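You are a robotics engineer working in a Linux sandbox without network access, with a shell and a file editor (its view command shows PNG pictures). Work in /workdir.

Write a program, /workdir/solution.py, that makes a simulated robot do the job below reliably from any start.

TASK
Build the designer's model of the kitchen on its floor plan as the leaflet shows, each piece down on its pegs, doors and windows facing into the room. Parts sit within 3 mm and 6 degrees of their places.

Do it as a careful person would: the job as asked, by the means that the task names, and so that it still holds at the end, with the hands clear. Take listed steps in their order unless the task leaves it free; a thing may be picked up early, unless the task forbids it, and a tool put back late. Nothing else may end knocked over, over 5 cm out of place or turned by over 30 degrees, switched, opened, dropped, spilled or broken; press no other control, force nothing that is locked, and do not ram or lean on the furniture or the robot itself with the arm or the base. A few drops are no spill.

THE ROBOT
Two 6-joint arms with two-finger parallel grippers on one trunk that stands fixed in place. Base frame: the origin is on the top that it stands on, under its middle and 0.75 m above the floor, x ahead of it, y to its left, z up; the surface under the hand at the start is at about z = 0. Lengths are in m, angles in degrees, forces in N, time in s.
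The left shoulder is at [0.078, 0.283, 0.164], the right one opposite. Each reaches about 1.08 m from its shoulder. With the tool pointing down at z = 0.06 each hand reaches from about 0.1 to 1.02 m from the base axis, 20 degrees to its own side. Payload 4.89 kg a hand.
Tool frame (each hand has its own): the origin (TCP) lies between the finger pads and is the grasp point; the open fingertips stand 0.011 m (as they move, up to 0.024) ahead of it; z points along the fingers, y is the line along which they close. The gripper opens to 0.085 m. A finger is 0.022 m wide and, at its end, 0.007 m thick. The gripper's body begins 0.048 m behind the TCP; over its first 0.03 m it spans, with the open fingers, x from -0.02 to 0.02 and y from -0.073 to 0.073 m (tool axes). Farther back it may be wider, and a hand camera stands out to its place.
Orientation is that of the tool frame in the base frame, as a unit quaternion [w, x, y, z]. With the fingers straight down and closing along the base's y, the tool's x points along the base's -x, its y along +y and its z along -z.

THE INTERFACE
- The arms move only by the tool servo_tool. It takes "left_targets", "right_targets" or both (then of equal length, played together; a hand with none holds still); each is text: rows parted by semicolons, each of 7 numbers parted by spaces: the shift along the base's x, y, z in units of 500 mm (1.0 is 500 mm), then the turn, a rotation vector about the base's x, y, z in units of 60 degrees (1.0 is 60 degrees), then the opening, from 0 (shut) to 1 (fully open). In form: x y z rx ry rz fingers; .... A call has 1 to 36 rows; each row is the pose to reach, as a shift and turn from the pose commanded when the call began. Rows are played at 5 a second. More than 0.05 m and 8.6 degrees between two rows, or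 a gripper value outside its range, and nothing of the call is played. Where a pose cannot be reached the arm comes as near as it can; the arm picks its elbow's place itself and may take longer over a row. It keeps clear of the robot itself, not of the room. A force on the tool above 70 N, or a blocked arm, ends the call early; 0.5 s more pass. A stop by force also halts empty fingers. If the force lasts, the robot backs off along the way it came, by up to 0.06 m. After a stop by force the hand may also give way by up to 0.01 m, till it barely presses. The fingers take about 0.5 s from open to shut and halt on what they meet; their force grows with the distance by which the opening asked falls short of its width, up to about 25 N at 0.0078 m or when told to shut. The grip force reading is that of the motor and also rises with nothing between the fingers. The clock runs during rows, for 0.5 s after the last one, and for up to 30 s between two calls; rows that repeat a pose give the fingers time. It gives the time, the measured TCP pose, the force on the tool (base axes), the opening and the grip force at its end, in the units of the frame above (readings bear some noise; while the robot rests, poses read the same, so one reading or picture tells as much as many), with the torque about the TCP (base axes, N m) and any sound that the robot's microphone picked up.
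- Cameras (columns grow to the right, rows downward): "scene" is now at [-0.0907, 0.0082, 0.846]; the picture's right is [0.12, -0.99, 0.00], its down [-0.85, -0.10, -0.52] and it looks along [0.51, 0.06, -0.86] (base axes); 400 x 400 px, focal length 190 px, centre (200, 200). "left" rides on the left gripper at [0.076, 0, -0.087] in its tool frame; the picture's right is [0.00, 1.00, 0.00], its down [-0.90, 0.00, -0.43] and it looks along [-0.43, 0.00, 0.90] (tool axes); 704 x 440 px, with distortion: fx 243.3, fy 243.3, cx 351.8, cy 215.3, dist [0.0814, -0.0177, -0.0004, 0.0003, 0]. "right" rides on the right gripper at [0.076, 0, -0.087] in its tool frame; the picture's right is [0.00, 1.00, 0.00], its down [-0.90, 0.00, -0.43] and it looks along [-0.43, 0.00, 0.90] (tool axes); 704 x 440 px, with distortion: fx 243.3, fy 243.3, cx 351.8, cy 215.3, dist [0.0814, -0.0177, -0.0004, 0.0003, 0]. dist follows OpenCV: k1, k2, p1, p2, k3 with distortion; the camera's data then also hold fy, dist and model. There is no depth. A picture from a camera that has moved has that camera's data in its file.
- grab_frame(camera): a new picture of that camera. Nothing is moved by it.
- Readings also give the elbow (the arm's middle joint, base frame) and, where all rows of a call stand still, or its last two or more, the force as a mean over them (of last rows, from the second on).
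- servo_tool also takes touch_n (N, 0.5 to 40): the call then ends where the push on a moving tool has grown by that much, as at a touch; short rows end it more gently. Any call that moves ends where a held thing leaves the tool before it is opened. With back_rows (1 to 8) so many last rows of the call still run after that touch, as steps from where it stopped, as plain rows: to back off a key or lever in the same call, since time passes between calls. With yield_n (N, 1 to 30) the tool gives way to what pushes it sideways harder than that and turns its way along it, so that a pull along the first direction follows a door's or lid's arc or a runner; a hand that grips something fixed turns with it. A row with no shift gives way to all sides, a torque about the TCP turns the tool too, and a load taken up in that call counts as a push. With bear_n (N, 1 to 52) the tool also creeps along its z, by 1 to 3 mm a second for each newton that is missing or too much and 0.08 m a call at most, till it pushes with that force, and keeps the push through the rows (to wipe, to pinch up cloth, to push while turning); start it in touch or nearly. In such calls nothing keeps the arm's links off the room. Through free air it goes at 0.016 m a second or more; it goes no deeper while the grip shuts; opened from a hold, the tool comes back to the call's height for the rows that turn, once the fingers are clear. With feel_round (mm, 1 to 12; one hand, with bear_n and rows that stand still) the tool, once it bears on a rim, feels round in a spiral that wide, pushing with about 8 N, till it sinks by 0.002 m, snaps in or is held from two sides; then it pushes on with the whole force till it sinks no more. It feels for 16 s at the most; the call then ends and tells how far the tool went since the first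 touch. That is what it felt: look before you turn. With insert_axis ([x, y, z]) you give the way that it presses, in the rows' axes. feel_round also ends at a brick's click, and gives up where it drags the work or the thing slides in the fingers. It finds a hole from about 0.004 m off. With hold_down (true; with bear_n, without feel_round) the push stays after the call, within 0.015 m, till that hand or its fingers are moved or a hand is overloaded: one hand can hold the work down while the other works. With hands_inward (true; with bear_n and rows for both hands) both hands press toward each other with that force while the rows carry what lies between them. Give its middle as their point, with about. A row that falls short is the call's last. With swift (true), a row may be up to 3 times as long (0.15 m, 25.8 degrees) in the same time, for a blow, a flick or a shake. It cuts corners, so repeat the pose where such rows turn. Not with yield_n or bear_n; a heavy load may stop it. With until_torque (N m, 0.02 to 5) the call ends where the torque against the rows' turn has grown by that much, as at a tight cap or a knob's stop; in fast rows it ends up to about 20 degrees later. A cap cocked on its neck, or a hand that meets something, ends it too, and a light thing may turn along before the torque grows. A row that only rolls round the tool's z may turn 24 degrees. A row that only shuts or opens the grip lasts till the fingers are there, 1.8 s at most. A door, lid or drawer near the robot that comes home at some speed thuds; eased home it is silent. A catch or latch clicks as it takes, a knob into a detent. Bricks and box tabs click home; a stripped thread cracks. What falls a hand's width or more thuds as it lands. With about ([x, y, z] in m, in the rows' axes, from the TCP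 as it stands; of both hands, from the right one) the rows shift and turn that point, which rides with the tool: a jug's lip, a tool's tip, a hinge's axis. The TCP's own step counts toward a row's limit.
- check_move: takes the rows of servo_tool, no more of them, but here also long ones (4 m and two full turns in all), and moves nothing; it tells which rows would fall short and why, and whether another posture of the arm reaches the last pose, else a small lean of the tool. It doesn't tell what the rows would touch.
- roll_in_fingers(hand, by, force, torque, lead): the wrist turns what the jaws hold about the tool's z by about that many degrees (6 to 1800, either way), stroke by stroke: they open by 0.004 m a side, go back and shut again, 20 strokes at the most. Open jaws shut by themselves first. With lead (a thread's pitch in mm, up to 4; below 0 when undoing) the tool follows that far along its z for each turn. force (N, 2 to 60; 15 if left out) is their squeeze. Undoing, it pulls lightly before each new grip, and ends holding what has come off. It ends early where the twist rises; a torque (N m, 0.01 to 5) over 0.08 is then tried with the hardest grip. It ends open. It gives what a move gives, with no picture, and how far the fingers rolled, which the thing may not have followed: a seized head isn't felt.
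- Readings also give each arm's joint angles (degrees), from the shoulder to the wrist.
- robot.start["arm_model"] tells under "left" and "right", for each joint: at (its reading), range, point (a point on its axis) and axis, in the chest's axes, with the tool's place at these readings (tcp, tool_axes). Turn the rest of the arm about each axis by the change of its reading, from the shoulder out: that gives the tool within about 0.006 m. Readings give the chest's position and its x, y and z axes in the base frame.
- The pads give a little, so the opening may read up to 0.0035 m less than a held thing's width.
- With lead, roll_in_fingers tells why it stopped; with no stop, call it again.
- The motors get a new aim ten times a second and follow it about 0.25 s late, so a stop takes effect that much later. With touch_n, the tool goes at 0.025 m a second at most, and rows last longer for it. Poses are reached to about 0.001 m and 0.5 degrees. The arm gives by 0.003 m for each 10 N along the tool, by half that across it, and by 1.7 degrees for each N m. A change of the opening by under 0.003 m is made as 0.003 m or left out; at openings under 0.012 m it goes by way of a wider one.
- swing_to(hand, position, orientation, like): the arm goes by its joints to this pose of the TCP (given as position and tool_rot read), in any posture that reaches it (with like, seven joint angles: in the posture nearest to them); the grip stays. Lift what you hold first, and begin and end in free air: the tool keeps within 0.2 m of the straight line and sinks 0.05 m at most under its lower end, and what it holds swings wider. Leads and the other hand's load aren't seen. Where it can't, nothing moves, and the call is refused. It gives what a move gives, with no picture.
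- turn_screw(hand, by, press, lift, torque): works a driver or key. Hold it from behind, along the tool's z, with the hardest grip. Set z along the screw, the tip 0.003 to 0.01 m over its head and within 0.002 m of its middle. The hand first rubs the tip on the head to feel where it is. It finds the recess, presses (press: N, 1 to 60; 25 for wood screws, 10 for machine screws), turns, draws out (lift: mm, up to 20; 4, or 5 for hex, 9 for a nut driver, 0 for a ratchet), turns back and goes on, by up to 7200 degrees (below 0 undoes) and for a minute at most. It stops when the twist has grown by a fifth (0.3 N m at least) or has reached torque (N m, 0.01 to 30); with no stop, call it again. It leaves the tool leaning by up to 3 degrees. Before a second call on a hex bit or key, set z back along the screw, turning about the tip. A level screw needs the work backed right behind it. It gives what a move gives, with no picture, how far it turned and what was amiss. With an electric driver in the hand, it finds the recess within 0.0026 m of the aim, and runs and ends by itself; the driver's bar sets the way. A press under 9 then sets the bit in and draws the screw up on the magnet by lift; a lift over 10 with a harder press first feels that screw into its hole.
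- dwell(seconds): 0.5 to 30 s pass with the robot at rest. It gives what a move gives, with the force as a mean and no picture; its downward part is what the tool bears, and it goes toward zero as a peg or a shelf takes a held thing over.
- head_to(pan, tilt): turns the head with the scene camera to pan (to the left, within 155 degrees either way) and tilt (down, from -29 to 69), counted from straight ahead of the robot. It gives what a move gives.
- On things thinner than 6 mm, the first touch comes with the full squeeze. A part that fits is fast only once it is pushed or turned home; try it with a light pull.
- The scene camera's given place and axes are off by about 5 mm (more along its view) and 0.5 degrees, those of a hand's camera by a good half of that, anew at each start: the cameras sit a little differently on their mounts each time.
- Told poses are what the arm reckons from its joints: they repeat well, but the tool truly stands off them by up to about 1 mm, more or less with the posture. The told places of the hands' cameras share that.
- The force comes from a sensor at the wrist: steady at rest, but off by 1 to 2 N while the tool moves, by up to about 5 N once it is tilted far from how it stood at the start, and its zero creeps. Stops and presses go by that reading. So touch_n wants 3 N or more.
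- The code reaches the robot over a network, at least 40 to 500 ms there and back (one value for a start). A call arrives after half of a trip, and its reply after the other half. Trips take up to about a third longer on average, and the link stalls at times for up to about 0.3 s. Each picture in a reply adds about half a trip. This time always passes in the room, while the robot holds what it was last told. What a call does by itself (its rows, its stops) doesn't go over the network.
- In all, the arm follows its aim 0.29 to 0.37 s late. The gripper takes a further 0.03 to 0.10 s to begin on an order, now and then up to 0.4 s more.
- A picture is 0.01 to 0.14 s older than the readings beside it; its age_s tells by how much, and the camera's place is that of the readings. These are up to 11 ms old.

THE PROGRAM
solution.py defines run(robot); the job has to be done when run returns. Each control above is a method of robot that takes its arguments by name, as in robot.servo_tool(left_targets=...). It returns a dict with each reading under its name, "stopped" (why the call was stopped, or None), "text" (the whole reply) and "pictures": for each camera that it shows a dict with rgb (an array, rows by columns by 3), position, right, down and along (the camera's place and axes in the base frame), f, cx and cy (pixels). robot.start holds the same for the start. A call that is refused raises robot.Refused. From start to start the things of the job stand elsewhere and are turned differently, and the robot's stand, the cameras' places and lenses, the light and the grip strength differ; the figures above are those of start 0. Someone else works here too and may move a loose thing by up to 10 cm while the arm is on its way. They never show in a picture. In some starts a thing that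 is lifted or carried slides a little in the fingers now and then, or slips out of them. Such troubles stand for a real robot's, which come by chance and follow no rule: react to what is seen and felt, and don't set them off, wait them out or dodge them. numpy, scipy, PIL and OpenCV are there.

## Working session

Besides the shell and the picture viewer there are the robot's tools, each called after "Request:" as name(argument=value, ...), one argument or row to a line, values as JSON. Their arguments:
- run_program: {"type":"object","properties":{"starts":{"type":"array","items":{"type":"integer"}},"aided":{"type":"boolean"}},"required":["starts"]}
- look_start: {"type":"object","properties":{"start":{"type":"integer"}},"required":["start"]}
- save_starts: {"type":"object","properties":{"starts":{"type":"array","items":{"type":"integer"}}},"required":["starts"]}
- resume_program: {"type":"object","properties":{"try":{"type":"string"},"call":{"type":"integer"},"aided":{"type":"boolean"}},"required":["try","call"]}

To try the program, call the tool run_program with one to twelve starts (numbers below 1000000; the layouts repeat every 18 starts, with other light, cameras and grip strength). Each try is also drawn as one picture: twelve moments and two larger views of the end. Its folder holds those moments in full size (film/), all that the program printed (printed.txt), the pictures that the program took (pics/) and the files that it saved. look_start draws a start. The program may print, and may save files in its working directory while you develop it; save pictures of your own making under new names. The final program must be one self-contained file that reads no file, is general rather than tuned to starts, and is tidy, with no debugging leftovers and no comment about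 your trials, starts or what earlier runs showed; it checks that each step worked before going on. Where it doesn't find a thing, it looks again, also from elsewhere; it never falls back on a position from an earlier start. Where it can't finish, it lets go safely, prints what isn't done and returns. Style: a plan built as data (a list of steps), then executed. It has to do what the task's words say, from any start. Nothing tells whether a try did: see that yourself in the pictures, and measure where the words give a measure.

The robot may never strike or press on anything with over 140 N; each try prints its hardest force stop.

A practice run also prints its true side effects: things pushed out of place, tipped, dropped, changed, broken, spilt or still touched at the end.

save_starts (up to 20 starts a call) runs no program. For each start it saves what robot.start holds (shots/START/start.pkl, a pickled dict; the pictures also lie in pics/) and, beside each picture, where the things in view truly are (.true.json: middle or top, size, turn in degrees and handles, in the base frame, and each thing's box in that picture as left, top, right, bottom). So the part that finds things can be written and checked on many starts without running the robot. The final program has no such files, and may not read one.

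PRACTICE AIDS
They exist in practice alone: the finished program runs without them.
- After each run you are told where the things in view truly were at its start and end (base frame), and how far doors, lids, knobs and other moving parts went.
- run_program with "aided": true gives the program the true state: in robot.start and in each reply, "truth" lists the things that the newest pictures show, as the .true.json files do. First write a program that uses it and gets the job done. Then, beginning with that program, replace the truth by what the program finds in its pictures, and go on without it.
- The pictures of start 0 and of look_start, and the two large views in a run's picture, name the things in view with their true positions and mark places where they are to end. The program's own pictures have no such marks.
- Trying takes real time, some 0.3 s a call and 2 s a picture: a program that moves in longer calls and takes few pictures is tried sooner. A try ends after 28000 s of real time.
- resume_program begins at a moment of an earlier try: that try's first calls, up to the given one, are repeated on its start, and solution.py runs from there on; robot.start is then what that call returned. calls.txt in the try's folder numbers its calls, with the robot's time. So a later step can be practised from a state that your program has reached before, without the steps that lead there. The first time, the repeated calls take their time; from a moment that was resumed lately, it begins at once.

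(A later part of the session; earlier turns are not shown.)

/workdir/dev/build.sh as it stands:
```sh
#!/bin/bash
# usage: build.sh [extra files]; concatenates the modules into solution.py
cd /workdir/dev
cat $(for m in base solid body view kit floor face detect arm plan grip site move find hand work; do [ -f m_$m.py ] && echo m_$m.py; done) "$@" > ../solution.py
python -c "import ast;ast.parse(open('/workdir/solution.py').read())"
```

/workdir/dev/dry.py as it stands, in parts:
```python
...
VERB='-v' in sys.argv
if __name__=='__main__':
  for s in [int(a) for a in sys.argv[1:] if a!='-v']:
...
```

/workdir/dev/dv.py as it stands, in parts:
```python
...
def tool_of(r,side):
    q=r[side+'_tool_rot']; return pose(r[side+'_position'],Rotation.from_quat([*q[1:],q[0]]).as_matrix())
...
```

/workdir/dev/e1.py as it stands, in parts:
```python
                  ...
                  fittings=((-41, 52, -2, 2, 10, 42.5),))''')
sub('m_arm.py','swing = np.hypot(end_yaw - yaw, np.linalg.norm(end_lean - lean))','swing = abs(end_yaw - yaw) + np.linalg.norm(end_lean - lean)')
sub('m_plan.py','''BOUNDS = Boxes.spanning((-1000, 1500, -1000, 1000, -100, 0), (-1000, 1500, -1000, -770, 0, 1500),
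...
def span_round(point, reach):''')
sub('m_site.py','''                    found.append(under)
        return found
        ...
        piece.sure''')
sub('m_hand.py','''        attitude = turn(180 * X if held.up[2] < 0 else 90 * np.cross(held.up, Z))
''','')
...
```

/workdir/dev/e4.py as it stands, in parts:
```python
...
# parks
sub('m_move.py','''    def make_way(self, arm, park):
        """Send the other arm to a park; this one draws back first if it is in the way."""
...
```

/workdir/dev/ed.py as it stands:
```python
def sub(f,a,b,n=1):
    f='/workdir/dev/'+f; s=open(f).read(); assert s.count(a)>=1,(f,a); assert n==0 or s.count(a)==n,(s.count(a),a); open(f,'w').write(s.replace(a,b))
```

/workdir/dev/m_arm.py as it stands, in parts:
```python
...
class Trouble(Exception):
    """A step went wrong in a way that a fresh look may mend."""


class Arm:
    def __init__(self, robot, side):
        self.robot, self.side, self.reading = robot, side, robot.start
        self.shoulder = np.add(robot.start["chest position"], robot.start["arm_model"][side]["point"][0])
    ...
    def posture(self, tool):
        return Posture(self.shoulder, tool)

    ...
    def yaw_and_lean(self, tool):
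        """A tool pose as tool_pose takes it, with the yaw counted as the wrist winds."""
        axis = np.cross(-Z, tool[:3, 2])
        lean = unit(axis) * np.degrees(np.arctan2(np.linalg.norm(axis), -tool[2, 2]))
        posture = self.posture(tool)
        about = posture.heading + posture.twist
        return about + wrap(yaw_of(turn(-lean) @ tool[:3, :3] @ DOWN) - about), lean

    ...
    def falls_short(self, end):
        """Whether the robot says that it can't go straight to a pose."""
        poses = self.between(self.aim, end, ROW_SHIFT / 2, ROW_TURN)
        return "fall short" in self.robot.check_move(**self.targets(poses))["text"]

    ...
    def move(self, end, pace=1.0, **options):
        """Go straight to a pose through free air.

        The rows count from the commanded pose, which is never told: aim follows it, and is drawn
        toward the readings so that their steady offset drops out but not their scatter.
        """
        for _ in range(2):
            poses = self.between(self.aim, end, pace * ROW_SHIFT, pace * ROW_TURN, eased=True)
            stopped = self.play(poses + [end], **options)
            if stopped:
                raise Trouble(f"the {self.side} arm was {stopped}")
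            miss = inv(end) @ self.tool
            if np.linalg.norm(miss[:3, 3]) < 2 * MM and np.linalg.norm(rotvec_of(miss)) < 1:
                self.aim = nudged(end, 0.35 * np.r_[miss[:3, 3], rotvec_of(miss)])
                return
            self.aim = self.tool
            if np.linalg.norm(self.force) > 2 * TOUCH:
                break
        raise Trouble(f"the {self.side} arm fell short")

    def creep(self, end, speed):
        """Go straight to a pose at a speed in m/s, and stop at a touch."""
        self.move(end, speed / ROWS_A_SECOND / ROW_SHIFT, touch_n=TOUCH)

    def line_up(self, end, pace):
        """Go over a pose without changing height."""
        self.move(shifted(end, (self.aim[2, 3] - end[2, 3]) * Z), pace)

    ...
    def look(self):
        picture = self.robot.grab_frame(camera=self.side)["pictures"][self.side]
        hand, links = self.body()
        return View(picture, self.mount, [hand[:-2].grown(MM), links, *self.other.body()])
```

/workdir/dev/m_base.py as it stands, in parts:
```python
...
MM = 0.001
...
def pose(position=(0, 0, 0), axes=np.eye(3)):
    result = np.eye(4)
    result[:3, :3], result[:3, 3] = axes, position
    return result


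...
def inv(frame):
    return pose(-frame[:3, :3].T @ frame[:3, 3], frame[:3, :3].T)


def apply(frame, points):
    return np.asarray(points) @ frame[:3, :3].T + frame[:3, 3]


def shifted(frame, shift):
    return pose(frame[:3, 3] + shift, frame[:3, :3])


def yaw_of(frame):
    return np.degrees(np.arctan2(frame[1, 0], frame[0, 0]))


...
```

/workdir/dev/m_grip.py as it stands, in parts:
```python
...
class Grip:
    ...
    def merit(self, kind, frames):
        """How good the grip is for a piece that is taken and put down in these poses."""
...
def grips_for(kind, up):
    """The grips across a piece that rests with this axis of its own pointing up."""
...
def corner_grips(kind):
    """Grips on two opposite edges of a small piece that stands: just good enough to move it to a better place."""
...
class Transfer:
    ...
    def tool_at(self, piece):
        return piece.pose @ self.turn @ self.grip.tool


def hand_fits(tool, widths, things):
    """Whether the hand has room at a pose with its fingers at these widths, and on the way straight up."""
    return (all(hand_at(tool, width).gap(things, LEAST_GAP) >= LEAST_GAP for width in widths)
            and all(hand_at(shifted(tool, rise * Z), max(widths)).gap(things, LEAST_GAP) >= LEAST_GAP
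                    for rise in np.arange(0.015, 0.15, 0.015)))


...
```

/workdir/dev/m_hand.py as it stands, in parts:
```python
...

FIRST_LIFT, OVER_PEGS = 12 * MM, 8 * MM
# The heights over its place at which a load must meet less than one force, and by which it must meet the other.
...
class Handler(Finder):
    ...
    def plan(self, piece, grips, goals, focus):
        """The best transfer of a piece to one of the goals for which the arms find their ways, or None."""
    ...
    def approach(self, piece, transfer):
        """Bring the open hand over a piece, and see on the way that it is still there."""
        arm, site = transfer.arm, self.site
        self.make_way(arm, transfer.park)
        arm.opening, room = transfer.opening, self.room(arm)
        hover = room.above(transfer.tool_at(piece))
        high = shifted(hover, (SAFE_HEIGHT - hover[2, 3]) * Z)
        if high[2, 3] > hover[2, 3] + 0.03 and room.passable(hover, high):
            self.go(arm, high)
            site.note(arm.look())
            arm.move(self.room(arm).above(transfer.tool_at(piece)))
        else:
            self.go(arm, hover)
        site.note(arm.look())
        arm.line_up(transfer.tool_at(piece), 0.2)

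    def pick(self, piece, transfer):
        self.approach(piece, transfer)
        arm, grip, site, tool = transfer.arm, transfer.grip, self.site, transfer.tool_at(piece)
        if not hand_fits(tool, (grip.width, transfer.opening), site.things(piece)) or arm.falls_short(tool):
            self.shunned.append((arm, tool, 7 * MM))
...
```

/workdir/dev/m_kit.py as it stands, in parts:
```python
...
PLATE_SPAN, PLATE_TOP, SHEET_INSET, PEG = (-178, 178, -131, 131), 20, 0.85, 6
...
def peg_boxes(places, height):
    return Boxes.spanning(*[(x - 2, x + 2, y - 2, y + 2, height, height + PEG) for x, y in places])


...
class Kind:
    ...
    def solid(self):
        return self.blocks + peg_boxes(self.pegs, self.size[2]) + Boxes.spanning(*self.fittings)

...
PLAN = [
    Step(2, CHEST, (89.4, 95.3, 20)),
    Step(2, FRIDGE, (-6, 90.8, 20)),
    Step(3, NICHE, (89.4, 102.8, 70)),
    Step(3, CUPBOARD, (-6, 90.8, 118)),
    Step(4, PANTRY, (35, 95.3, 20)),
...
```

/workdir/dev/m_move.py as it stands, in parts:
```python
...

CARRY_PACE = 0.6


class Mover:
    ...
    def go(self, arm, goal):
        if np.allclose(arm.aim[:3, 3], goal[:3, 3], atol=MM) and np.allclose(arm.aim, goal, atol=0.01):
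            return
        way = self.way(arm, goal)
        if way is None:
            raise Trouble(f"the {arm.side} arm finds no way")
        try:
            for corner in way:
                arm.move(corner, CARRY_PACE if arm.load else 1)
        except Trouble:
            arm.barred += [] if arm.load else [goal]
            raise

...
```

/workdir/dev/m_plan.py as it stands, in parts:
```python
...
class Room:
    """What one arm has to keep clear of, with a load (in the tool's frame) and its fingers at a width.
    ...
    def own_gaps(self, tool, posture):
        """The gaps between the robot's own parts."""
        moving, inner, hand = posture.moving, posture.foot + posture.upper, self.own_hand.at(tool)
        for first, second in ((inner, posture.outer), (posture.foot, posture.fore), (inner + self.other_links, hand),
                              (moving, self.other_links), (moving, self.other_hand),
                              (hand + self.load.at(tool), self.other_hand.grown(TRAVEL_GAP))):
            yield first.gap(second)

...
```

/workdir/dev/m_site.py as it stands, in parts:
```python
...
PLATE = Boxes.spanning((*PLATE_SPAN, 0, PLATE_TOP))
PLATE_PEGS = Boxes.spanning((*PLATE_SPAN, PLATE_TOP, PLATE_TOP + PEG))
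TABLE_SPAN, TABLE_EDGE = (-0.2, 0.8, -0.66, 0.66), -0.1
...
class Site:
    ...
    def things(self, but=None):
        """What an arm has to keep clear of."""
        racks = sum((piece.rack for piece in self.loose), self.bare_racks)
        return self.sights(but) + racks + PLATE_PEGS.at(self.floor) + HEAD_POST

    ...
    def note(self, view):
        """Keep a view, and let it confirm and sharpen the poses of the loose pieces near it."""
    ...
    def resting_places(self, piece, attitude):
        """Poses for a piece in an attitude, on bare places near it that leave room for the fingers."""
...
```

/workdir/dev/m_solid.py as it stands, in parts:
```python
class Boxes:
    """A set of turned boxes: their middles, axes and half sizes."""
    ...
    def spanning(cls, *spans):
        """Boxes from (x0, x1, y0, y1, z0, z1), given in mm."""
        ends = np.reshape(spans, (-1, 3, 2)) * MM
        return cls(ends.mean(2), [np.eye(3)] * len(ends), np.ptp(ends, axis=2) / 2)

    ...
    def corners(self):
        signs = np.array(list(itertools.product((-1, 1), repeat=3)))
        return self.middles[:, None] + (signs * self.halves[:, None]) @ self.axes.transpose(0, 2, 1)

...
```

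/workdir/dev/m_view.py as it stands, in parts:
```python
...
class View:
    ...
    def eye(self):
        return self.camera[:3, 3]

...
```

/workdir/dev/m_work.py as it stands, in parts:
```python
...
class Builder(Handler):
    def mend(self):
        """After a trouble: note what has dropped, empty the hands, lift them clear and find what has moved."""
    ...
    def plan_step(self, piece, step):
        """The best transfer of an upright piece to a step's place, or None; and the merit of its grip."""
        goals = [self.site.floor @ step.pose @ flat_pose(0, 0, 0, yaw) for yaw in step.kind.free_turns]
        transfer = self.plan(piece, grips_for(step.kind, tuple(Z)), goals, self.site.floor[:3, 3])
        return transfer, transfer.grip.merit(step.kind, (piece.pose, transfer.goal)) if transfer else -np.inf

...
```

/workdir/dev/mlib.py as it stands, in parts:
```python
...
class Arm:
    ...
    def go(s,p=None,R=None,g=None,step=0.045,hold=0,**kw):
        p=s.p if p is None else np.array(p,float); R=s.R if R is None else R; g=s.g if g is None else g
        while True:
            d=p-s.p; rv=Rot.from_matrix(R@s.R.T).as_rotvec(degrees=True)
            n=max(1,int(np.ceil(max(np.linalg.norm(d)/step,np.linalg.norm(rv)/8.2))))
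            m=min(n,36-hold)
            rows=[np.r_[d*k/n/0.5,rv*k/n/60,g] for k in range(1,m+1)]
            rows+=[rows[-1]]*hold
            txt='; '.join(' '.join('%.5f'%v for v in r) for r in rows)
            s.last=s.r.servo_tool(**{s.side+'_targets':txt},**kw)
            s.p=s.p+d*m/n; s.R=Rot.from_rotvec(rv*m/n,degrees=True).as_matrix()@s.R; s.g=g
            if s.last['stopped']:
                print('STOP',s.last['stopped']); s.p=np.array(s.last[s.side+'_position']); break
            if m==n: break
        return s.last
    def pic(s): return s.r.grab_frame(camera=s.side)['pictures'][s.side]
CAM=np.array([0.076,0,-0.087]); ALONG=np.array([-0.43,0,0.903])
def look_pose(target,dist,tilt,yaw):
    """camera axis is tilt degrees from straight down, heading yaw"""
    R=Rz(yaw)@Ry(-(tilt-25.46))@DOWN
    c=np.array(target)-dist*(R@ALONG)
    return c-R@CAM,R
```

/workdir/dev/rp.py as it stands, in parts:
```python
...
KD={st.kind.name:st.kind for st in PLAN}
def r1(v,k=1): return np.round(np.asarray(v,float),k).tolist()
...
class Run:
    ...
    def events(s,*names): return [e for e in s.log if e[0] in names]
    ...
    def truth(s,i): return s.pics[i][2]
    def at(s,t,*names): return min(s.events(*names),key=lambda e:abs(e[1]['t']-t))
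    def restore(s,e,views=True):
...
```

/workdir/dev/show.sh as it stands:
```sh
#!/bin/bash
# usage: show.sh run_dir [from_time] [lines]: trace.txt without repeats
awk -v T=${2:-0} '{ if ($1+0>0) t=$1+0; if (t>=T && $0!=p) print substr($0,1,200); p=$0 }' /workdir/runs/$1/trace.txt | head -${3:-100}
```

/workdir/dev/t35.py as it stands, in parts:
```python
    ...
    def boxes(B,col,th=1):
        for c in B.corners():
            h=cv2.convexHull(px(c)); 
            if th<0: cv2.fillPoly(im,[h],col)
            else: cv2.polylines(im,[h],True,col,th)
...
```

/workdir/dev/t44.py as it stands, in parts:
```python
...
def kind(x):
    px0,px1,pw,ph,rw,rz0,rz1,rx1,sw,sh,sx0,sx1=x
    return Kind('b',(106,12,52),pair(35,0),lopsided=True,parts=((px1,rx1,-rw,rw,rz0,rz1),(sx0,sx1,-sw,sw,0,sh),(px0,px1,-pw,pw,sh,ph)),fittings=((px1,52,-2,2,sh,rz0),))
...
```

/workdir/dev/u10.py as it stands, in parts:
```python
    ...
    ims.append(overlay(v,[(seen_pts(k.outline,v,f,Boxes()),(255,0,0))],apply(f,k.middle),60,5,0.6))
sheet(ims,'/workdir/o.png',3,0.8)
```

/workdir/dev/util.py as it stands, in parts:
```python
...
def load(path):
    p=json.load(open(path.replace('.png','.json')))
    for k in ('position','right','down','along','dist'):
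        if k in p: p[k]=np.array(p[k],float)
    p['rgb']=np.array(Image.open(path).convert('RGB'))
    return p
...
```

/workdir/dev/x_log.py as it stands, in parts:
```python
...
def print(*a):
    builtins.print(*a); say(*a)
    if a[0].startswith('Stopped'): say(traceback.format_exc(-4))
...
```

```bash
cd /workdir; export OMP_NUM_THREADS=1 OPENBLAS_NUM_THREADS=1; cat dev/u27.py; timeout 300 python dev/u27.py 2>&1 | cut -c1-260 | tail -40; sed -n 88,100p runs/033_start31/calls.txt | cut -c1-220
```

```text
from rp import *
# all drops: time since lift, height of the piece, where
for d in sorted(glob.glob('/workdir/runs/0[23]*')):
    if not os.path.exists(d+'/trace.txt') or not os.path.exists(d+'/log.pkl'): continue
    T=[l for l in open(d+'/trace.txt') if 'has left the fingers' in l]
    if not T: continue
    R=Run(os.path.basename(d))
    for l in T:
        t=float(l.split()[0]); e=R.at(t,'mend'); L=[x for x in R.events('lifted') if x[1]['t']<=t+0.6]
        for s,a in e[1]['arms'].items():
            if a['load']:
                f=tool_of(a['reading'],s)@a['load']['hold']; g=a['load']['grip']
                lt=L[-1][1] if L else None
                same=lt and lt['arms'][s]['load'] and lt['arms'][s]['load']['name']==a['load']['name'] and t-lt['t']<90
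                print(os.path.basename(d),a['load']['name'],'dt',round(t-lt['t']) if same else 'lift','z',round(f[2,3]*1000),'plate',r1(apply(inv(e[1]['floor']),f[:3,3])[:2]*1000,0),'shallow %.2f'%g.get('shallow',0))
027_start18 crown molding dt 6 z 169 plate [245.0, -89.0] shallow 0.19
027_start22 balustrade dt 5 z 97 plate [242.0, 78.0] shallow 0.03
027_start22 island top dt 6 z 37 plate [-304.0, -181.0] shallow 0.33
030_start13 fridge dt 4 z 117 plate [-382.0, 233.0] shallow 0.03
033_start25 pantry dt 7 z 156 plate [327.0, 202.0] shallow 0.03
033_start29 island base dt 1 z 28 plate [-290.0, -44.0] shallow 0.05
033_start29 island top dt 15 z 275 plate [-33.0, -55.0] shallow 0.04
033_start31 fridge dt 4 z 142 plate [-381.0, 232.0] shallow 0.03
033_start31 pantry dt 4 z 185 plate [318.0, 312.0] shallow 0.03
033_start31 crown molding dt 19 z 271 plate [292.0, -31.0] shallow 0.19
033_start31 island base dt 2 z 32 plate [-301.0, -12.0] shallow 0.02
033_start31 sink counter dt 8 z 108 plate [-234.0, 26.0] shallow 0.04
033_start40 fridge dt 4 z 256 plate [-262.0, 265.0] shallow 0.03
88 244.2 s grab_frame
89 245.9 s servo_tool
90 246.0 s check_move
91 249.8 s servo_tool
92 251.9 s servo_tool
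93 254.2 s servo_tool
94 255.5 s servo_tool
95 257.6 s servo_tool
96 259.9 s servo_tool
97 261.7 s servo_tool
98 261.9 s grab_frame
99 264.2 s servo_tool
100 269.8 s servo_tool
```

View /workdir/start0/pics/000_scene.png

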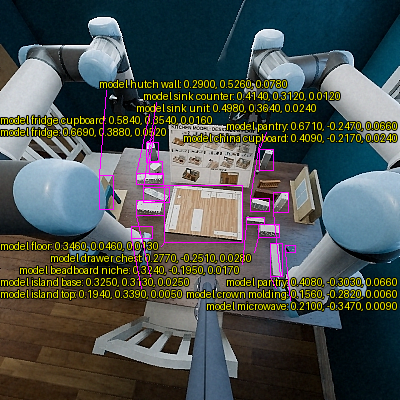

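```bash
cd /workdir; export OMP_NUM_THREADS=1 OPENBLAS_NUM_THREADS=1; cat dev/dv.py; cat dev/dry.py; cat > dev/top.py <<'E'
from rp import *
SC=520
def px(p): return np.round(np.stack([(0.72-p[...,1])*SC,(0.85-p[...,0])*SC],-1)).astype(np.int32)
def canvas():
    im=np.full((int(1.05*SC),int(1.44*SC),3),255,np.uint8)
    for y in (0.283,-0.283): cv2.circle(im,tuple(px(np.array([0.078,y]))),int(0.08*SC),(0,0,0),2)
    return im
def draw(im,boxes,col=None,fill=True):
    C=boxes.corners()
    for c in C[np.argsort(C[...,2].max(1))]:
        h=c[:,2].max(); k=int(np.clip(220-h*900,0,255)); hull=cv2.convexHull(px(c))
        if fill: cv2.fillConvexPoly(im,hull,col or (k,k,k))
        else: cv2.polylines(im,[hull],True,col,1)
if __name__=='__main__':
    ims=[]
    for name in sys.argv[1:]:
        R=Run(name); b=R.restore(R.events('plan')[0],False); im=canvas(); draw(im,b.site.things())
        for p in b.site.loose: cv2.putText(im,p.kind.name[:6],tuple(px(p.middle)),0,0.35,(255,0,0),1)
        ims.append(im)
    from PIL import Image
    Image.fromarray(np.vstack([np.hstack(ims[i:i+2]) for i in range(0,len(ims),2)])).save('/workdir/o.png')
E
python dev/top.py 033_start25 033_start29 033_start30 033_start31
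```

```text
import sys,pickle,glob,time,os
sys.path.insert(0,'/workdir/dev')
from util import sheet,gam,Image
MODS=[m for m in ['base','solid','body','view','kit','floor','face','detect','arm','plan','grip','site','move','find','hand','work'] if os.path.exists(f'/workdir/dev/m_{m}.py')]
exec(compile(''.join(open(os.environ.get('SRC','/workdir/dev')+f'/m_{m}.py').read() for m in MODS),'sol','exec'),globals())
SH={'left':np.array([0.06,0.42,0.164]),'right':np.array([0.06,-0.42,0.164])}
def tool_of(r,side):
    q=r[side+'_tool_rot']; return pose(r[side+'_position'],Rotation.from_quat([*q[1:],q[0]]).as_matrix())
def survey(s): return pickle.load(open(f'/workdir/runs/{"007" if s<9 else "008"}_start{s}/survey.pkl','rb'))
def mkview(x,mount=np.zeros(6)):
    r=x['r'];side=x['side'];other='left' if side=='right' else 'right'
    cov=[hand_at(tool_of(r,side),r[side+'_width'])[:-2].grown(0.001),hand_at(tool_of(r,other),r[other+'_width'])]+[Posture(SH[k],tool_of(r,k)).links for k in SH]
    v=View(x['pic'],mount,cov); v.side=side; return v
def truth(o):
    d={}
    for x in o:
        for t in x['truth'] or []: d[(t['name'].replace('model ',''),tuple(t['centre']))]=t
    return d
def draw(v,pts,col=(255,0,0),im=None,sc=2):
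    if im is None: im=cv2.resize(v.rgb.astype(np.uint8),None,fx=sc,fy=sc,interpolation=cv2.INTER_CUBIC)
    for p in v.project(pts): 
        q=np.round((p+0.5)*sc-0.5).astype(int)
        if 0<=q[0]<im.shape[1] and 0<=q[1]<im.shape[0]: im[q[1]:q[1]+1+(sc>2),q[0]:q[0]+1+(sc>2)]=col
    return im
from t8 import *
import t24, traceback, copy
KD={st.kind.name:st.kind for st in PLAN}
def layout(s):
    P=[Piece(KD[p.kind.name],p.pose,faced=True) for p in t24.pieces_of(s)]
    if s==2: P.append(Piece(PANTRY,flat_pose(0.253,0.151,0.0335,-173)@pose((0,0,0),turn(90*Y))@pose(-PANTRY.middle),tumbled=True))
    if s==5: P.append(Piece(PANTRY,flat_pose(0.355,-0.577,0,30)))
    if s==11: P.append(Piece(CROWN,flat_pose(-0.04,-0.299,0,-22)))
    if s==14: P.append(Piece(COUNTER,[flat_pose(*t['centre'][:2],0,t['yaw']) for k,t in truth(survey(s)).items() if 'counter' in k[0]][0]))
    if s==16:
        p=[q for q in P if q.kind is PATIO_WALL][0].pose; P.append(Piece(WINDOW_WALL,p@pose((0.05,0,0))))
    return P
class Fake:
    class Refused(Exception): pass
    def __init__(s):
        s.start=pickle.load(open('shots/0/start.pkl','rb')); s.r=dict(s.start); s.t=0; s.shut={}
    def servo_tool(s,left_targets=None,right_targets=None,**o):
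        side='left' if left_targets else 'right'; rows=np.array([r.split() for r in (left_targets or right_targets).split(';')],float)
        assert len(rows)<=36
        d=np.diff(np.vstack([np.zeros(6),rows[:,:6]]),axis=0); assert np.linalg.norm(d[:,:3],axis=1).max()<=0.1
        R=Rotation.from_rotvec(np.radians(60*np.vstack([np.zeros(3),rows[:,3:6]]))); assert np.degrees((R[1:]*R[:-1].inv()).magnitude()).max()<8.6
        T=tool_of(s.r,side); T=pose(T[:3,3]+rows[-1,:3]*0.5,turn(rows[-1,3:6]*60)@T[:3,:3]); q=Rotation.from_matrix(T[:3,:3]).as_quat()
        s.r=dict(s.r); s.r[side+'_position']=T[:3,3]; s.r[side+'_tool_rot']=[q[3],*q[:3]]; s.r[side+'_width']=max(rows[-1,6]*0.085,s.shut.get(side,0) if rows[-1,6]==0 else 0)
        s.t+=len(rows)/5+0.8; return s.r
class Dummy: pass
def look(self):
    v=Dummy(); v.eye=apply(self.tool,CAMERA_AT); v.camera=None; self.robot.t+=0.5; return v
Arm.look=look
Site.note=lambda s,v:None
Site.register=lambda s,*a:np.eye(4)
Arm.falls_short=lambda s,e:False
Load.fit=lambda s,v,tool,o:Fit(tool@s.hold,None,np.zeros(99,int),np.ones(99,bool),np.zeros(99,int))
class Dry(Builder):
    def survey(self):
        s=self.s; self.site=site=Site(CAL[s]['F'],CAL[s]['B'],[]); site.loose=layout(s)
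        site.searched=True
        for p in site.loose: p.sure=p.faced=True
        for a in self.arms: a.move(survey_poses(a)[1][-1])
    def face(self,p): p.faced=True
    def examine(self,p): p.sure=True
    def sight_load(self,arm,w): return arm.load.fit([],arm.tool,None).pose
    def stands(self,a,s): return True
    def push(self,a,h): a.move(h); return True
    def watch(self,arm,g,e):
        r=super().watch(arm,g,e); k=arm.load.piece.kind; n=g[:3,:3]@arm.load.across
        ray=e[-1]-apply(g,k.middle) if r else Z
        if not r: print('   watch',k.name,r,'broadside %.2f dist %.2f'%(abs(unit(ray)@n),np.linalg.norm(ray)),flush=True)
        return r
    def set_down(self,a,g):
        print('   set down',a.load.piece.kind.name,g[:3,3].round(2)); super().set_down(a,g)
    def pick(self,p,t):
        self.robot.shut[t.arm.side]=t.grip.width; g=t.grip
        lean=lambda f:np.degrees(np.arccos(np.clip(-(f@g.tool)[2,2],-1,1)))
        m=g.merit(p.kind,(p.pose,t.goal))
        if VERB or m<0.55 and p.kind is not HUTCH_WALL: print('  ',p.kind.name,t.arm.side,'w%.0f o%.0f'%(g.width/MM,t.opening/MM),'contact',(g.contact/MM).round(),'sh %.2f'%g.shallow,'lean %.0f %.0f'%(lean(p.pose),lean(t.goal)),'merit %.2f'%m,'park',[k for k,q in enumerate(t.arm.other.parks) if q is t.park],'shun',len(self.shunned),flush=True)
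        super().pick(p,t)
import dv; dv.TRIES=4
VERB='-v' in sys.argv
if __name__=='__main__':
  for s in [int(a) for a in sys.argv[1:] if a!='-v']:
    rb=Fake(); b=Dry(rb); b.s=s; t0=time.time(); print('layout',s,flush=True)
    try:
        b.survey()
        b.carry_out(PLAN); b.finish()
    except (GivingUp,Trouble) as e: print('  FAILED',e)
    print('  cpu',round(time.time()-t0),'robot',round(rb.t),flush=True)
```

View /workdir/o.png

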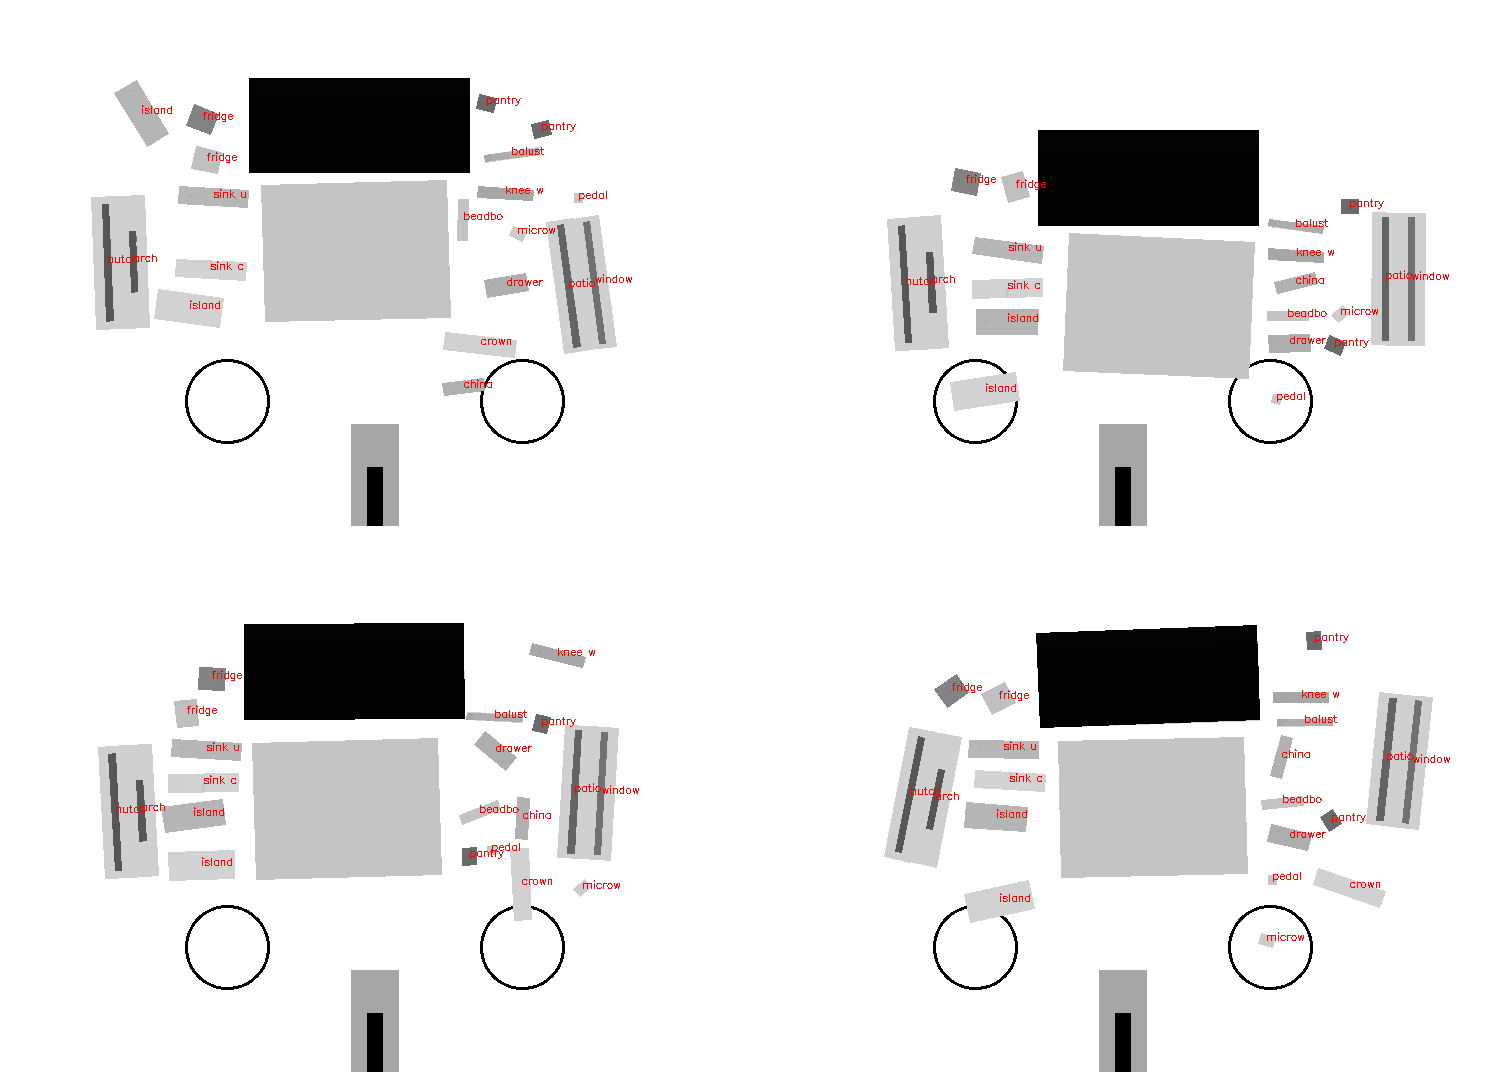

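```bash
cd /workdir; export OMP_NUM_THREADS=1 OPENBLAS_NUM_THREADS=1; cat > dev/v1.py <<'E'
from rp import *
for d in sorted(glob.glob('/workdir/runs/0[23]*')):
    if not os.path.exists(d+'/trace.txt') or not os.path.exists(d+'/log.pkl'): continue
    T=[l for l in open(d+'/trace.txt') if 'has left the fingers' in l]
    if not T: continue
    R=Run(os.path.basename(d)); print(os.path.basename(d),'picks',len(R.events('pick')),'walls',sum(1 for e in R.events('pick') if KD[e[2][0]].racked))
    for l in T:
        t=float(l.split()[0]); e=R.at(t,'mend'); L=[x for x in R.events('pick') if x[1]['t']<=t+0.6]
        for s,a in e[1]['arms'].items():
            if a['load']:
                k=KD[a['load']['name']]; f=tool_of(a['reading'],s)@a['load']['hold']; m=apply(f,k.middle)
                src=min([p for p in L[-1][1]['loose'] if p['kind']==k.name],key=lambda p:np.linalg.norm(p['pose'][:2,3]-m[:2]))
                tr=None
                for i in range(e[1]['pic'],min(e[1]['pic']+4,len(R.pics))):
                    tt=[x for x in R.truth(i) or [] if x['name'].endswith(k.name)]
                    if tt: tr=min(tt,key=lambda x:np.linalg.norm(x['centre'][:2]-m[:2])); break
                print('  pick#',len(L),k.name,'z',round(f[2,3]*1000),'gone',r1((f[:2,3]-src['pose'][:2,3])*1000,0),'landed',tr and r1((tr['centre'][:2]-m[:2])*1000,0),'cz',tr and round(tr['centre'][2]*1000),'upright cz',round(k.solid.corners()[...,2].max()*500))
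E
python dev/v1.py
```

```text
027_start18 picks 22 walls 4
  pick# 9 crown molding z 169 gone [53.0, 46.0] landed [-16.0, -14.0] cz 6 upright cz 6
027_start22 picks 20 walls 0
  pick# 13 balustrade z 97 gone [-81.0, 62.0] landed None cz None upright cz 29
  pick# 15 island top z 37 gone [-7.0, 5.0] landed [-10.0, -27.0] cz 5 upright cz 5
030_start13 picks 22 walls 1
  pick# 3 fridge z 117 gone [0.0, 0.0] landed [92.0, 56.0] cz 21 upright cz 52
033_start25 picks 22 walls 4
  pick# 8 pantry z 156 gone [-23.0, 36.0] landed [12.0, -22.0] cz 66 upright cz 66
033_start29 picks 16 walls 0
  pick# 11 island base z 28 gone [0.0, 0.0] landed [3.0, 3.0] cz 25 upright cz 24
  pick# 16 island top z 275 gone [-366.0, -311.0] landed [-3.0, -65.0] cz 25 upright cz 5
033_start31 picks 26 walls 4
  pick# 2 fridge z 142 gone [-0.0, -0.0] landed [0.0, -0.0] cz 52 upright cz 52
  pick# 8 pantry z 185 gone [0.0, -1.0] landed [-2.0, -0.0] cz 66 upright cz 66
  pick# 10 crown molding z 271 gone [131.0, 85.0] landed [1.0, -1.0] cz 6 upright cz 6
  pick# 13 island base z 32 gone [1.0, -0.0] landed [1.0, -0.0] cz 25 upright cz 24
  pick# 19 sink counter z 108 gone [-30.0, -40.0] landed [4.0, 7.0] cz 12 upright cz 12
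033_start40 picks 25 walls 4
  pick# 2 fridge z 256 gone [-0.0, -1.0] landed [-2.0, 1.0] cz 52 upright cz 52
```

```bash
cd /workdir/dev; mkdir -p old/v033; cp m_*.py old/v033/; python - <<'E'
from ed import sub
sub('m_site.py',"PLATE_PEGS = Boxes.spanning((*PLATE_SPAN, PLATE_TOP, PLATE_TOP + PEG))",
"PLATE_PEGS = peg_boxes([np.add(step.at[:2], hole) for step in PLAN if step.at[2] == PLATE_TOP for hole in step.kind.holes], PLATE_TOP)")
sub('m_arm.py','''    """A step went wrong in a way that a fresh look may mend."""
''','''    """A step went wrong in a way that a fresh look may mend."""


class Blocked(Trouble):
    """An arm doesn't get to a pose."""
''')
sub('m_arm.py','raise Trouble(f"the {self.side} arm was {stopped}")','raise Blocked(f"the {self.side} arm was {stopped}")')
sub('m_arm.py','raise Trouble(f"the {self.side} arm fell short")','raise Blocked(f"the {self.side} arm fell short")')
sub('m_move.py','''        except Trouble:
            arm.barred''','''        except Blocked:
            arm.barred''')
sub('m_hand.py','''        site.note(arm.look())
        arm.line_up(transfer.tool_at(piece), 0.2)

    def pick(self, piece, transfer):
        self.approach(piece, transfer)
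        arm, grip, site, tool = transfer.arm, transfer.grip, self.site, transfer.tool_at(piece)
        if not hand_fits(tool, (grip.width, transfer.opening), site.things(piece)) or arm.falls_short(tool):
            self.shunned.append((arm, tool, 7 * MM))
            raise Trouble(f"the fingers don't get to the {piece.kind.name}")
        try:
''','''        while True:
            site.note(arm.look())
            tool = transfer.tool_at(piece)
            arm.line_up(tool, 0.2)
            if not hand_fits(tool, (transfer.grip.width, transfer.opening), site.things(piece)) or arm.falls_short(tool):
                raise Blocked(f"the fingers don't get to the {piece.kind.name}")
            if arm.aim[2, 3] < tool[2, 3] + 1.6 * LAST_LOOK:
                return
            arm.creep(shifted(tool, LAST_LOOK * Z), 0.025)

    def pick(self, piece, transfer):
        arm, grip, site = transfer.arm, transfer.grip, self.site
        try:
            self.approach(piece, transfer)
        except Blocked:
            self.shunned.append((arm, transfer.tool_at(piece), (7 + 6 * len(self.shunned)) * MM))
            raise
        tool = transfer.tool_at(piece)
        try:
''')
sub('m_hand.py','FIRST_LIFT, OVER_PEGS = 12 * MM, 8 * MM','LAST_LOOK, FIRST_LIFT, OVER_PEGS = 55 * MM, 12 * MM, 8 * MM')
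E
cd /workdir; dev/show.sh 033_start29 1440 22; dev/show.sh 033_start30 1290 24
```

```text
 1447 STOPPED stopped in row 6 (left hand): the held thing left the tool; the commanded pose is now the measured one
 1447 SOUND 0]] head pan, tilt: [-6.0, 68.5] heard: thud stopped in row 6 (left hand): the held thing left the t
 1447 Trouble: the island top has left the fingers.
 1470 detect [-0.01,0.43,-0.26,0.18] missing [] [('micro', 86, '[0.246,-0.42,0.008]', '[0.0,0.0,1.0]'), ('islan', 87, '[0.206,-0.101,0.024]', '[0.0,0.0,1.0]'), ('islan', 72, '[0.23,-0.189,0.024]', '[0
 1470 Trouble: the island top can't be taken.
 1506 examine island top True 0.88 -> 0.89 [0.21,-0.1,0.02] true-est [0.5,0.5,0.1] -180
 1506 Trouble: the island top can't be taken.
 1521 examine island top True 0.89 -> 0.94 [0.21,-0.1,0.02] true-est [0.5,0.3,0.1] -180
 1521 Trouble: the island top can't be taken.
 1532 examine island top True 0.94 -> 0.94 [0.21,-0.1,0.02] true-est [0.5,0.1,0.1] -180
 1532 Trouble: the island top can't be taken.
 1543 examine island top True 0.94 -> 0.93 [0.21,-0.1,0.02] true-est [0.4,0.1,0.2] -180
 1543 Trouble: the island top can't be taken.
 1555 examine island top True 0.93 -> 0.94 [0.21,-0.1,0.02] true-est [0.4,0.1,0.3] -180
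 1555 Trouble: the island top can't be taken.
 1566 examine island top True 0.94 -> 0.94 [0.21,-0.1,0.02] true-est [0.4,0.0,0.3] -180
 1566 Trouble: the island top can't be taken.
 1577 examine island top True 0.94 -> 0.95 [0.21,-0.1,0.02] true-est [0.4,0.2,0.1] -180
 1577 Trouble: the island top can't be taken.
 1588 examine island top True 0.95 -> 0.94 [0.21,-0.1,0.02] true-est [0.1,0.1,0.2] -180
 1588 Trouble: the island top can't be taken.
 1602 examine island top True 0.94 -> 0.91 [0.21,-0.1,0.02] true-est [0.3,0.3,0.2] -180
 1308   over 0.86 true-est [-0.7,0.0,0.5] 0
 1318 Trouble: the grip on the microwave is amiss.
 1336 examine microwave False 0.86 -> 0.35 [0.24,-0.38,0.01] true-est [-70.6,-101.7,0.5] 166
 1350 detect [0.02,0.46,-0.6,-0.16] missing [] [('hutch', 96, '[0.339,0.499,0.078]', '[0.0,0.0,1.0]'), ('micro', 77, '[0.166,-0.48,0.008]', '[0.0,0.0,1.0]'), ('micro', 77, '[0.166,-0.48,0.008]', '[0.0
 1368 examine microwave True 0.78 -> 0.88 [0.17,-0.48,0.01] true-est [-0.4,0.9,0.5] -179
 1381 face microwave True looks 1
 1381 PICK microwave right [0.17,-0.48,0.01] w34 o40 contact [-1.0,1.0,13.0] lean 33 merit 0.25
 1420 Trouble: the right arm fell short.
 1420 PICK microwave right [0.17,-0.48,0.01] w34 o40 contact [-1.0,1.0,13.0] lean 33 merit 0.25
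 1456 Trouble: the right arm fell short.
 1456 PICK microwave right [0.17,-0.48,0.01] w34 o40 contact [-1.0,1.0,13.0] lean 33 merit 0.25
 1492 Trouble: the right arm fell short.
 1492 PICK microwave right [0.17,-0.48,0.01] w34 o40 contact [-1.0,1.0,13.0] lean 33 merit 0.25
 1528 Trouble: the right arm fell short.
 1528 PICK microwave right [0.17,-0.48,0.01] w34 o40 contact [-1.0,1.0,13.0] lean 33 merit 0.25
 1564 Trouble: the right arm fell short.
 1564 PICK microwave right [0.17,-0.48,0.01] w34 o40 contact [-1.0,1.0,13.0] lean 33 merit 0.25
 1600 Trouble: the right arm fell short.
 1600 PICK microwave right [0.17,-0.48,0.01] w34 o40 contact [-1.0,1.0,13.0] lean 33 merit 0.25
 1638   over 0.88 true-est [-0.7,0.7,0.5] 1
 1638 Trouble: the fingers don't get to the microwave.
 1638 PICK microwave right [0.17,-0.48,0.01] w34 o40 contact [-1.0,1.0,13.0] lean 33 merit 0.25
 1679 Trouble: the right arm fell short.
 1679 PICK microwave right [0.17,-0.48,0.01] w34 o44 contact [-1.0,1.0,13.0] lean 33 merit 0.25
```

```bash
cd /workdir; cat dev/m_detect.py
```

```text
# ----------------------------------------------------------------------------
# Finding the pieces
# ----------------------------------------------------------------------------

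SURE_SHARE, LEAST_SHARE, FAINT_SHARE = 0.78, 0.68, 0.55
RACK_TOP, SLACK = 8 * MM, 0.5


@dataclass(eq=False)
class Piece:
    kind: Kind
    pose: np.ndarray
    share: float = 0.0       # how much of its outline the pictures bore out
    sure: bool = False       # whether it is known to be there
    level: bool = True       # whether it rests flat on the table or on its strip
    tumbled: bool = False    # whether it may have any side up
    faced: bool = False      # whether its pose is known to be the right one of those that look alike

    @property
    def solid(self):
        return self.kind.solid.at(self.pose)

    @property
    def middle(self):
        return apply(self.pose, self.kind.middle)

    @property
    def up(self):
        """The axis of its own that points most nearly up."""
        axis = np.abs(self.pose[2, :3]).argmax()
        return np.sign(self.pose[2, axis]) * np.eye(3)[axis]

    @property
    def attitude(self):
        """Its axes if it rested flat, with that side up."""
        return turn(180 * X if self.up[2] < 0 else 90 * np.cross(self.up, Z))

    @property
    def rack(self):
        """The peg strip that it stands on, if any."""
        if not self.kind.racked or self.tumbled or self.pose[2, 3] < RACK_TOP / 2:
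            return Boxes()
        x, y = (127, 26) if self.kind.size[0] > self.kind.size[1] else (26, 127)
        return Boxes.spanning((-x, x, -y, y, -RACK_TOP / MM, PEG)).at(self.pose)

    def overlaps(self, solid):
        return self.kind.blocks.at(self.pose).gap(solid) < -2.5 * MM

    def fits_among(self, pieces):
        return not any(self.overlaps(other.solid) or self.overlaps(other.rack.widened(-8 * MM)) for other in pieces)


def solid_of(pieces):
    return sum((piece.solid for piece in pieces), Boxes())


def spot_tops(views, grid, height, width, depth, count):
    """Likely poses of a level rectangle of a size in mm at a height."""
    edges, found = edge_field(views, height, grid), []
    for yaw in np.arange(0, 180, 2 if max(width, depth) > 100 else 4):
        laid = Turned(edges, grid, yaw)
        sides = laid.sides(-width / 2, width / 2, -depth / 2, depth / 2)
        scores = sum(sides) / 8 + functools.reduce(np.minimum, sides) / 2
        rows, columns = np.nonzero((scores > 0.08) & (scores == cv2.dilate(scores, np.ones((5, 5)))))
        for k in np.argsort(-scores[rows, columns])[:count]:
            found.append((scores[rows[k], columns[k]], laid.place(rows[k], columns[k])))
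    kept = []
    for _, place in sorted(found, key=lambda item: -item[0]):
        if len(kept) < count and all(np.linalg.norm(place[:2, 3] - other[:2, 3]) > 8 * MM for other in kept):
            kept.append(place)
    return kept


def guesses(kind, views, grid, level, attitude=np.eye(3), count=30):
    """Where a piece of a kind may be, resting in an attitude on a level."""
    width, depth, height = np.abs(attitude @ kind.size)
    resting = pose((level + height * MM / 2) * Z, attitude) @ pose(-kind.middle)
    return [place @ resting for place in spot_tops(views, grid, level + height * MM, width, depth, count)]


def with_variants(pieces):
    """The pieces and, of those that aren't plain blocks, the lookalikes."""
    return [replace(piece, pose=frame) for piece in pieces
            for frame in (lookalikes(piece) if piece.kind.parts else [piece.pose])]


def span_round(point, reach):
    return np.repeat(point[:2], 2) + [-reach, reach, -reach, reach]


def nearest_views(views, point, count):
    showing = [view for view in views if view.shows(view.project(point[None]))[0]]
    return sorted(showing, key=lambda view: np.linalg.norm(view.eye - point))[:count]


def is_speckled(piece, views, others):
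    face, spreads = Face(piece.kind, Z * np.sign(piece.pose[2, 2] + 0.5)), []
    for view in nearest_views(views, piece.middle, 3):
        colours, shown, _ = face.picture(piece.pose, view, others)
        if shown.mean() > 0.3:
            spreads.append(np.median(np.abs(band_passed(colours.mean(2), shown))[shown]))
    return bool(spreads) and np.median(spreads) > 0.018


def settle(piece):
    """Lay a piece flat on the table if it seems to be very nearly so."""
    up, height = piece.pose[:3, :3] @ piece.up, abs(piece.up @ piece.kind.half)
    if up[2] > np.cos(np.radians(3)) and abs(piece.middle[2] - height) < 2.5 * MM:
        axes = turn(np.degrees(np.cross(up, Z))) @ piece.pose[:3, :3]
        piece.pose, piece.level = pose((*piece.middle[:2], height), axes) @ pose(-piece.kind.middle), True


def fit_loose(piece, views, others):
    """Move a piece to where the views show it, and rate the fit."""
    kind, upright = piece.kind, np.abs(piece.up)
    free = np.r_[1 - upright, upright] + 1e-3 if piece.level else 1
    fit = fit_pose(kind.outline, nearest_views(views, piece.middle, 7), piece.pose,
                   np.repeat([3 * MM, 4], 3) * free, (5, 3, 2, 1.5)[piece.level:], others, kind.middle, SLACK)
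    piece.pose, piece.share = fit.pose, fit.merit
    if kind.speckled is not None and not piece.sure and is_speckled(piece, views, others) != kind.speckled:
        piece.share /= 2
    if not piece.level:
        settle(piece)


def choose_pieces(candidates, wanted, views, known, may_be):
    """The candidates that fit best and don't overlap, one for each wanted kind; and the rest, the best first."""
    chosen = []
    for _ in range(3):
        for piece in candidates:
            fit_loose(piece, views, known + solid_of(other for other in chosen if not piece.overlaps(other.solid)))
        candidates = [piece for piece in candidates if piece.share > 0.4 and may_be(piece)]
        candidates.sort(key=lambda piece: -piece.share)
        chosen, open_kinds = [], list(wanted)
        for piece in candidates:
            if piece.share > LEAST_SHARE and piece.kind in open_kinds and piece.fits_among(chosen):
                chosen.append(piece)
                open_kinds.remove(piece.kind)
    return chosen, [piece for piece in candidates if piece not in chosen]


def has_moved(piece, view, others):
    """Whether a view shows that a piece isn't in its place, or shows it clearly better somewhere near."""
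    def glance(frame, radii):
        return fit_pose(piece.kind.outline, [view], frame, (2 * MM, 2 * MM, MM, 0.2, 0.2, 2), radii, others,
                        piece.kind.middle)

    here = glance(piece.pose, (3, 2, 1.5))
    if here.count < 20 or here.even_share > SURE_SHARE:
        return False
    places = guesses(piece.kind, [view], grid_over(*span_round(piece.middle, 0.18)), piece.pose[2, 3], count=12)
    places = [place for place in places if piece.up[2] > 0 and not Piece(piece.kind, place).overlaps(others)]
    rivals = [glance(place, (4, 2.5, 1.5)) for place in places[:6]]
    return here.even_share < 0.4 or any(rival.merit > here.even_share + 0.1 for rival in rivals
                                        if np.linalg.norm(rival.pose[:2, 3] - here.pose[:2, 3]) > 4 * MM)
```

```bash
cd /workdir; export OMP_NUM_THREADS=1 OPENBLAS_NUM_THREADS=1; cat > dev/v2.py <<'E'
from rp import *
import top
R=Run(sys.argv[1]); e=R.at(float(sys.argv[2]),'plan'); b=R.restore(e,False); name=e[2][0]
p=[p for p in b.site.loose if p.kind.name==name][0]
def show(t):
    if not t: return print('  none')
    g=t.grip; print('  ',t.arm.side,'w%.0f o%.0f'%(g.width/MM,t.opening/MM),'contact',r1(g.contact/MM,0),'yaw/lean',r1(t.arm.yaw_and_lean(t.tool_at(p))[0],0),r1(t.arm.yaw_and_lean(t.tool_at(p))[1],0),'merit %.2f'%g.merit(p.kind,(p.pose,t.goal)),'goal',r1(t.goal[:3,3],2),
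      'own',r1(np.array(list(Room(t.arm,Boxes(),t.park,Boxes(),t.opening).own_gaps(t.tool_at(p),t.arm.posture(t.tool_at(p)))))/MM,0))
print(name,r1(apply(inv(b.site.floor),p.middle)/MM,0),r1(yaw_of(inv(b.site.floor)@p.pose)),r1(p.pose[2,:3],2))
t0=time.time(); show(b.plan_step(p,b.step)[0]); print(time.time()-t0)
for grips in grips_for(p.kind,tuple(p.up)),corner_grips(p.kind):
  b.shunned=[]
  for k in range(int(sys.argv[3])):
    goals=b.site.resting_places(p,np.eye(3)); t=b.plan(p,grips,goals,goals[0][:3,3]); show(t)
    if not t: break
    b.shunned.append((t.arm,t.tool_at(p),(7+6*k)*MM))
im=top.canvas(); top.draw(im,b.site.things()); top.draw(im,p.solid,(255,0,0),False); Image.fromarray(im).save('o.png')
E
python dev/v2.py 033_start29 1506 2; python dev/v2.py 033_start30 1381 6
```

```text
island top [33.0, -56.0, 25.0] 167.3 [0.0, 0.0, 1.0]
   right w55 o65 contact [0.0, -53.0, 6.0] yaw/lean -15.0 [0.0, 0.0, -0.0] merit -0.01 goal [0.21, -0.04, 0.06] own [103.0, 113.0, 195.0, 308.0, 462.0, 50.0]
0.7807755470275879
   right w55 o65 contact [0.0, -53.0, 6.0] yaw/lean -15.0 [0.0, 0.0, -0.0] merit -0.01 goal [0.3, -0.35, 0.0] own [103.0, 113.0, 195.0, 308.0, 462.0, 50.0]
   right w55 o65 contact [0.0, -45.0, 7.0] yaw/lean -15.0 [0.0, 0.0, -0.0] merit -0.11 goal [0.3, -0.35, 0.0] own [101.0, 111.0, 193.0, 302.0, 462.0, 50.0]
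  none
microwave [529.0, -197.0, 8.0] -55.6 [-0.0, -0.0, 1.0]
  none
18.333319902420044
  none
   right w34 o40 contact [-1.0, 1.0, 13.0] yaw/lean 1.0 [-0.0, 33.0, 0.0] merit 0.25 goal [0.28, -0.5, 0.0] own [20.0, 22.0, 3.0, 287.0, 596.0, 50.0]
   right w34 o40 contact [-1.0, 1.0, 13.0] yaw/lean -179.0 [-0.0, 33.0, 0.0] merit 0.25 goal [0.28, -0.5, 0.0] own [20.0, 22.0, 3.0, 287.0, 596.0, 50.0]
   right w34 o40 contact [-1.0, 1.0, 13.0] yaw/lean 1.0 [-0.0, 45.0, 0.0] merit -0.17 goal [0.28, -0.5, 0.0] own [62.0, 64.0, 4.0, 355.0, 626.0, 50.0]
  none
```

```bash
cd /workdir/dev; python - <<'E'
from ed import sub
sub('m_move.py',"CARRY_PACE = 0.6\n","CARRY_PACE, WALL_PACE = 0.55, 0.2\n")
sub('m_move.py','''        try:
            for corner in way:
                arm.move(corner, CARRY_PACE if arm.load else 1)
''','''        pace = (WALL_PACE if arm.load.piece.kind.racked else CARRY_PACE) if arm.load else 1
        try:
            for corner in way:
                arm.move(corner, pace)
''')
E
cd /workdir; export OMP_NUM_THREADS=1 OPENBLAS_NUM_THREADS=1; (python dev/dry.py 2 > /tmp/d2.txt 2>&1 &  python dev/dry.py 5 > /tmp/d5.txt 2>&1; wait); cat /tmp/d2.txt /tmp/d5.txt; dev/build.sh x_log.py
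```

```text
layout 2
   pantry left w33 o49 contact [-4.  0. 65.] sh 0.10 lean 33 57 merit 0.18 park [0] shun 0
   set down pantry [0.3  0.28 0.  ]
   island top right w55 o71 contact [  0. -35.   6.] sh 0.04 lean 0 0 merit 0.09 park [3] shun 0
   set down island top [0.28 0.38 0.  ]
  cpu 136 robot 1386
layout 5
   crown molding left w33 o49 contact [-23.   0.   8.] sh 0.19 lean 12 12 merit 0.13 park [0] shun 0
   set down crown molding [ 0.35 -0.32  0.  ]
  cpu 123 robot 1279
```

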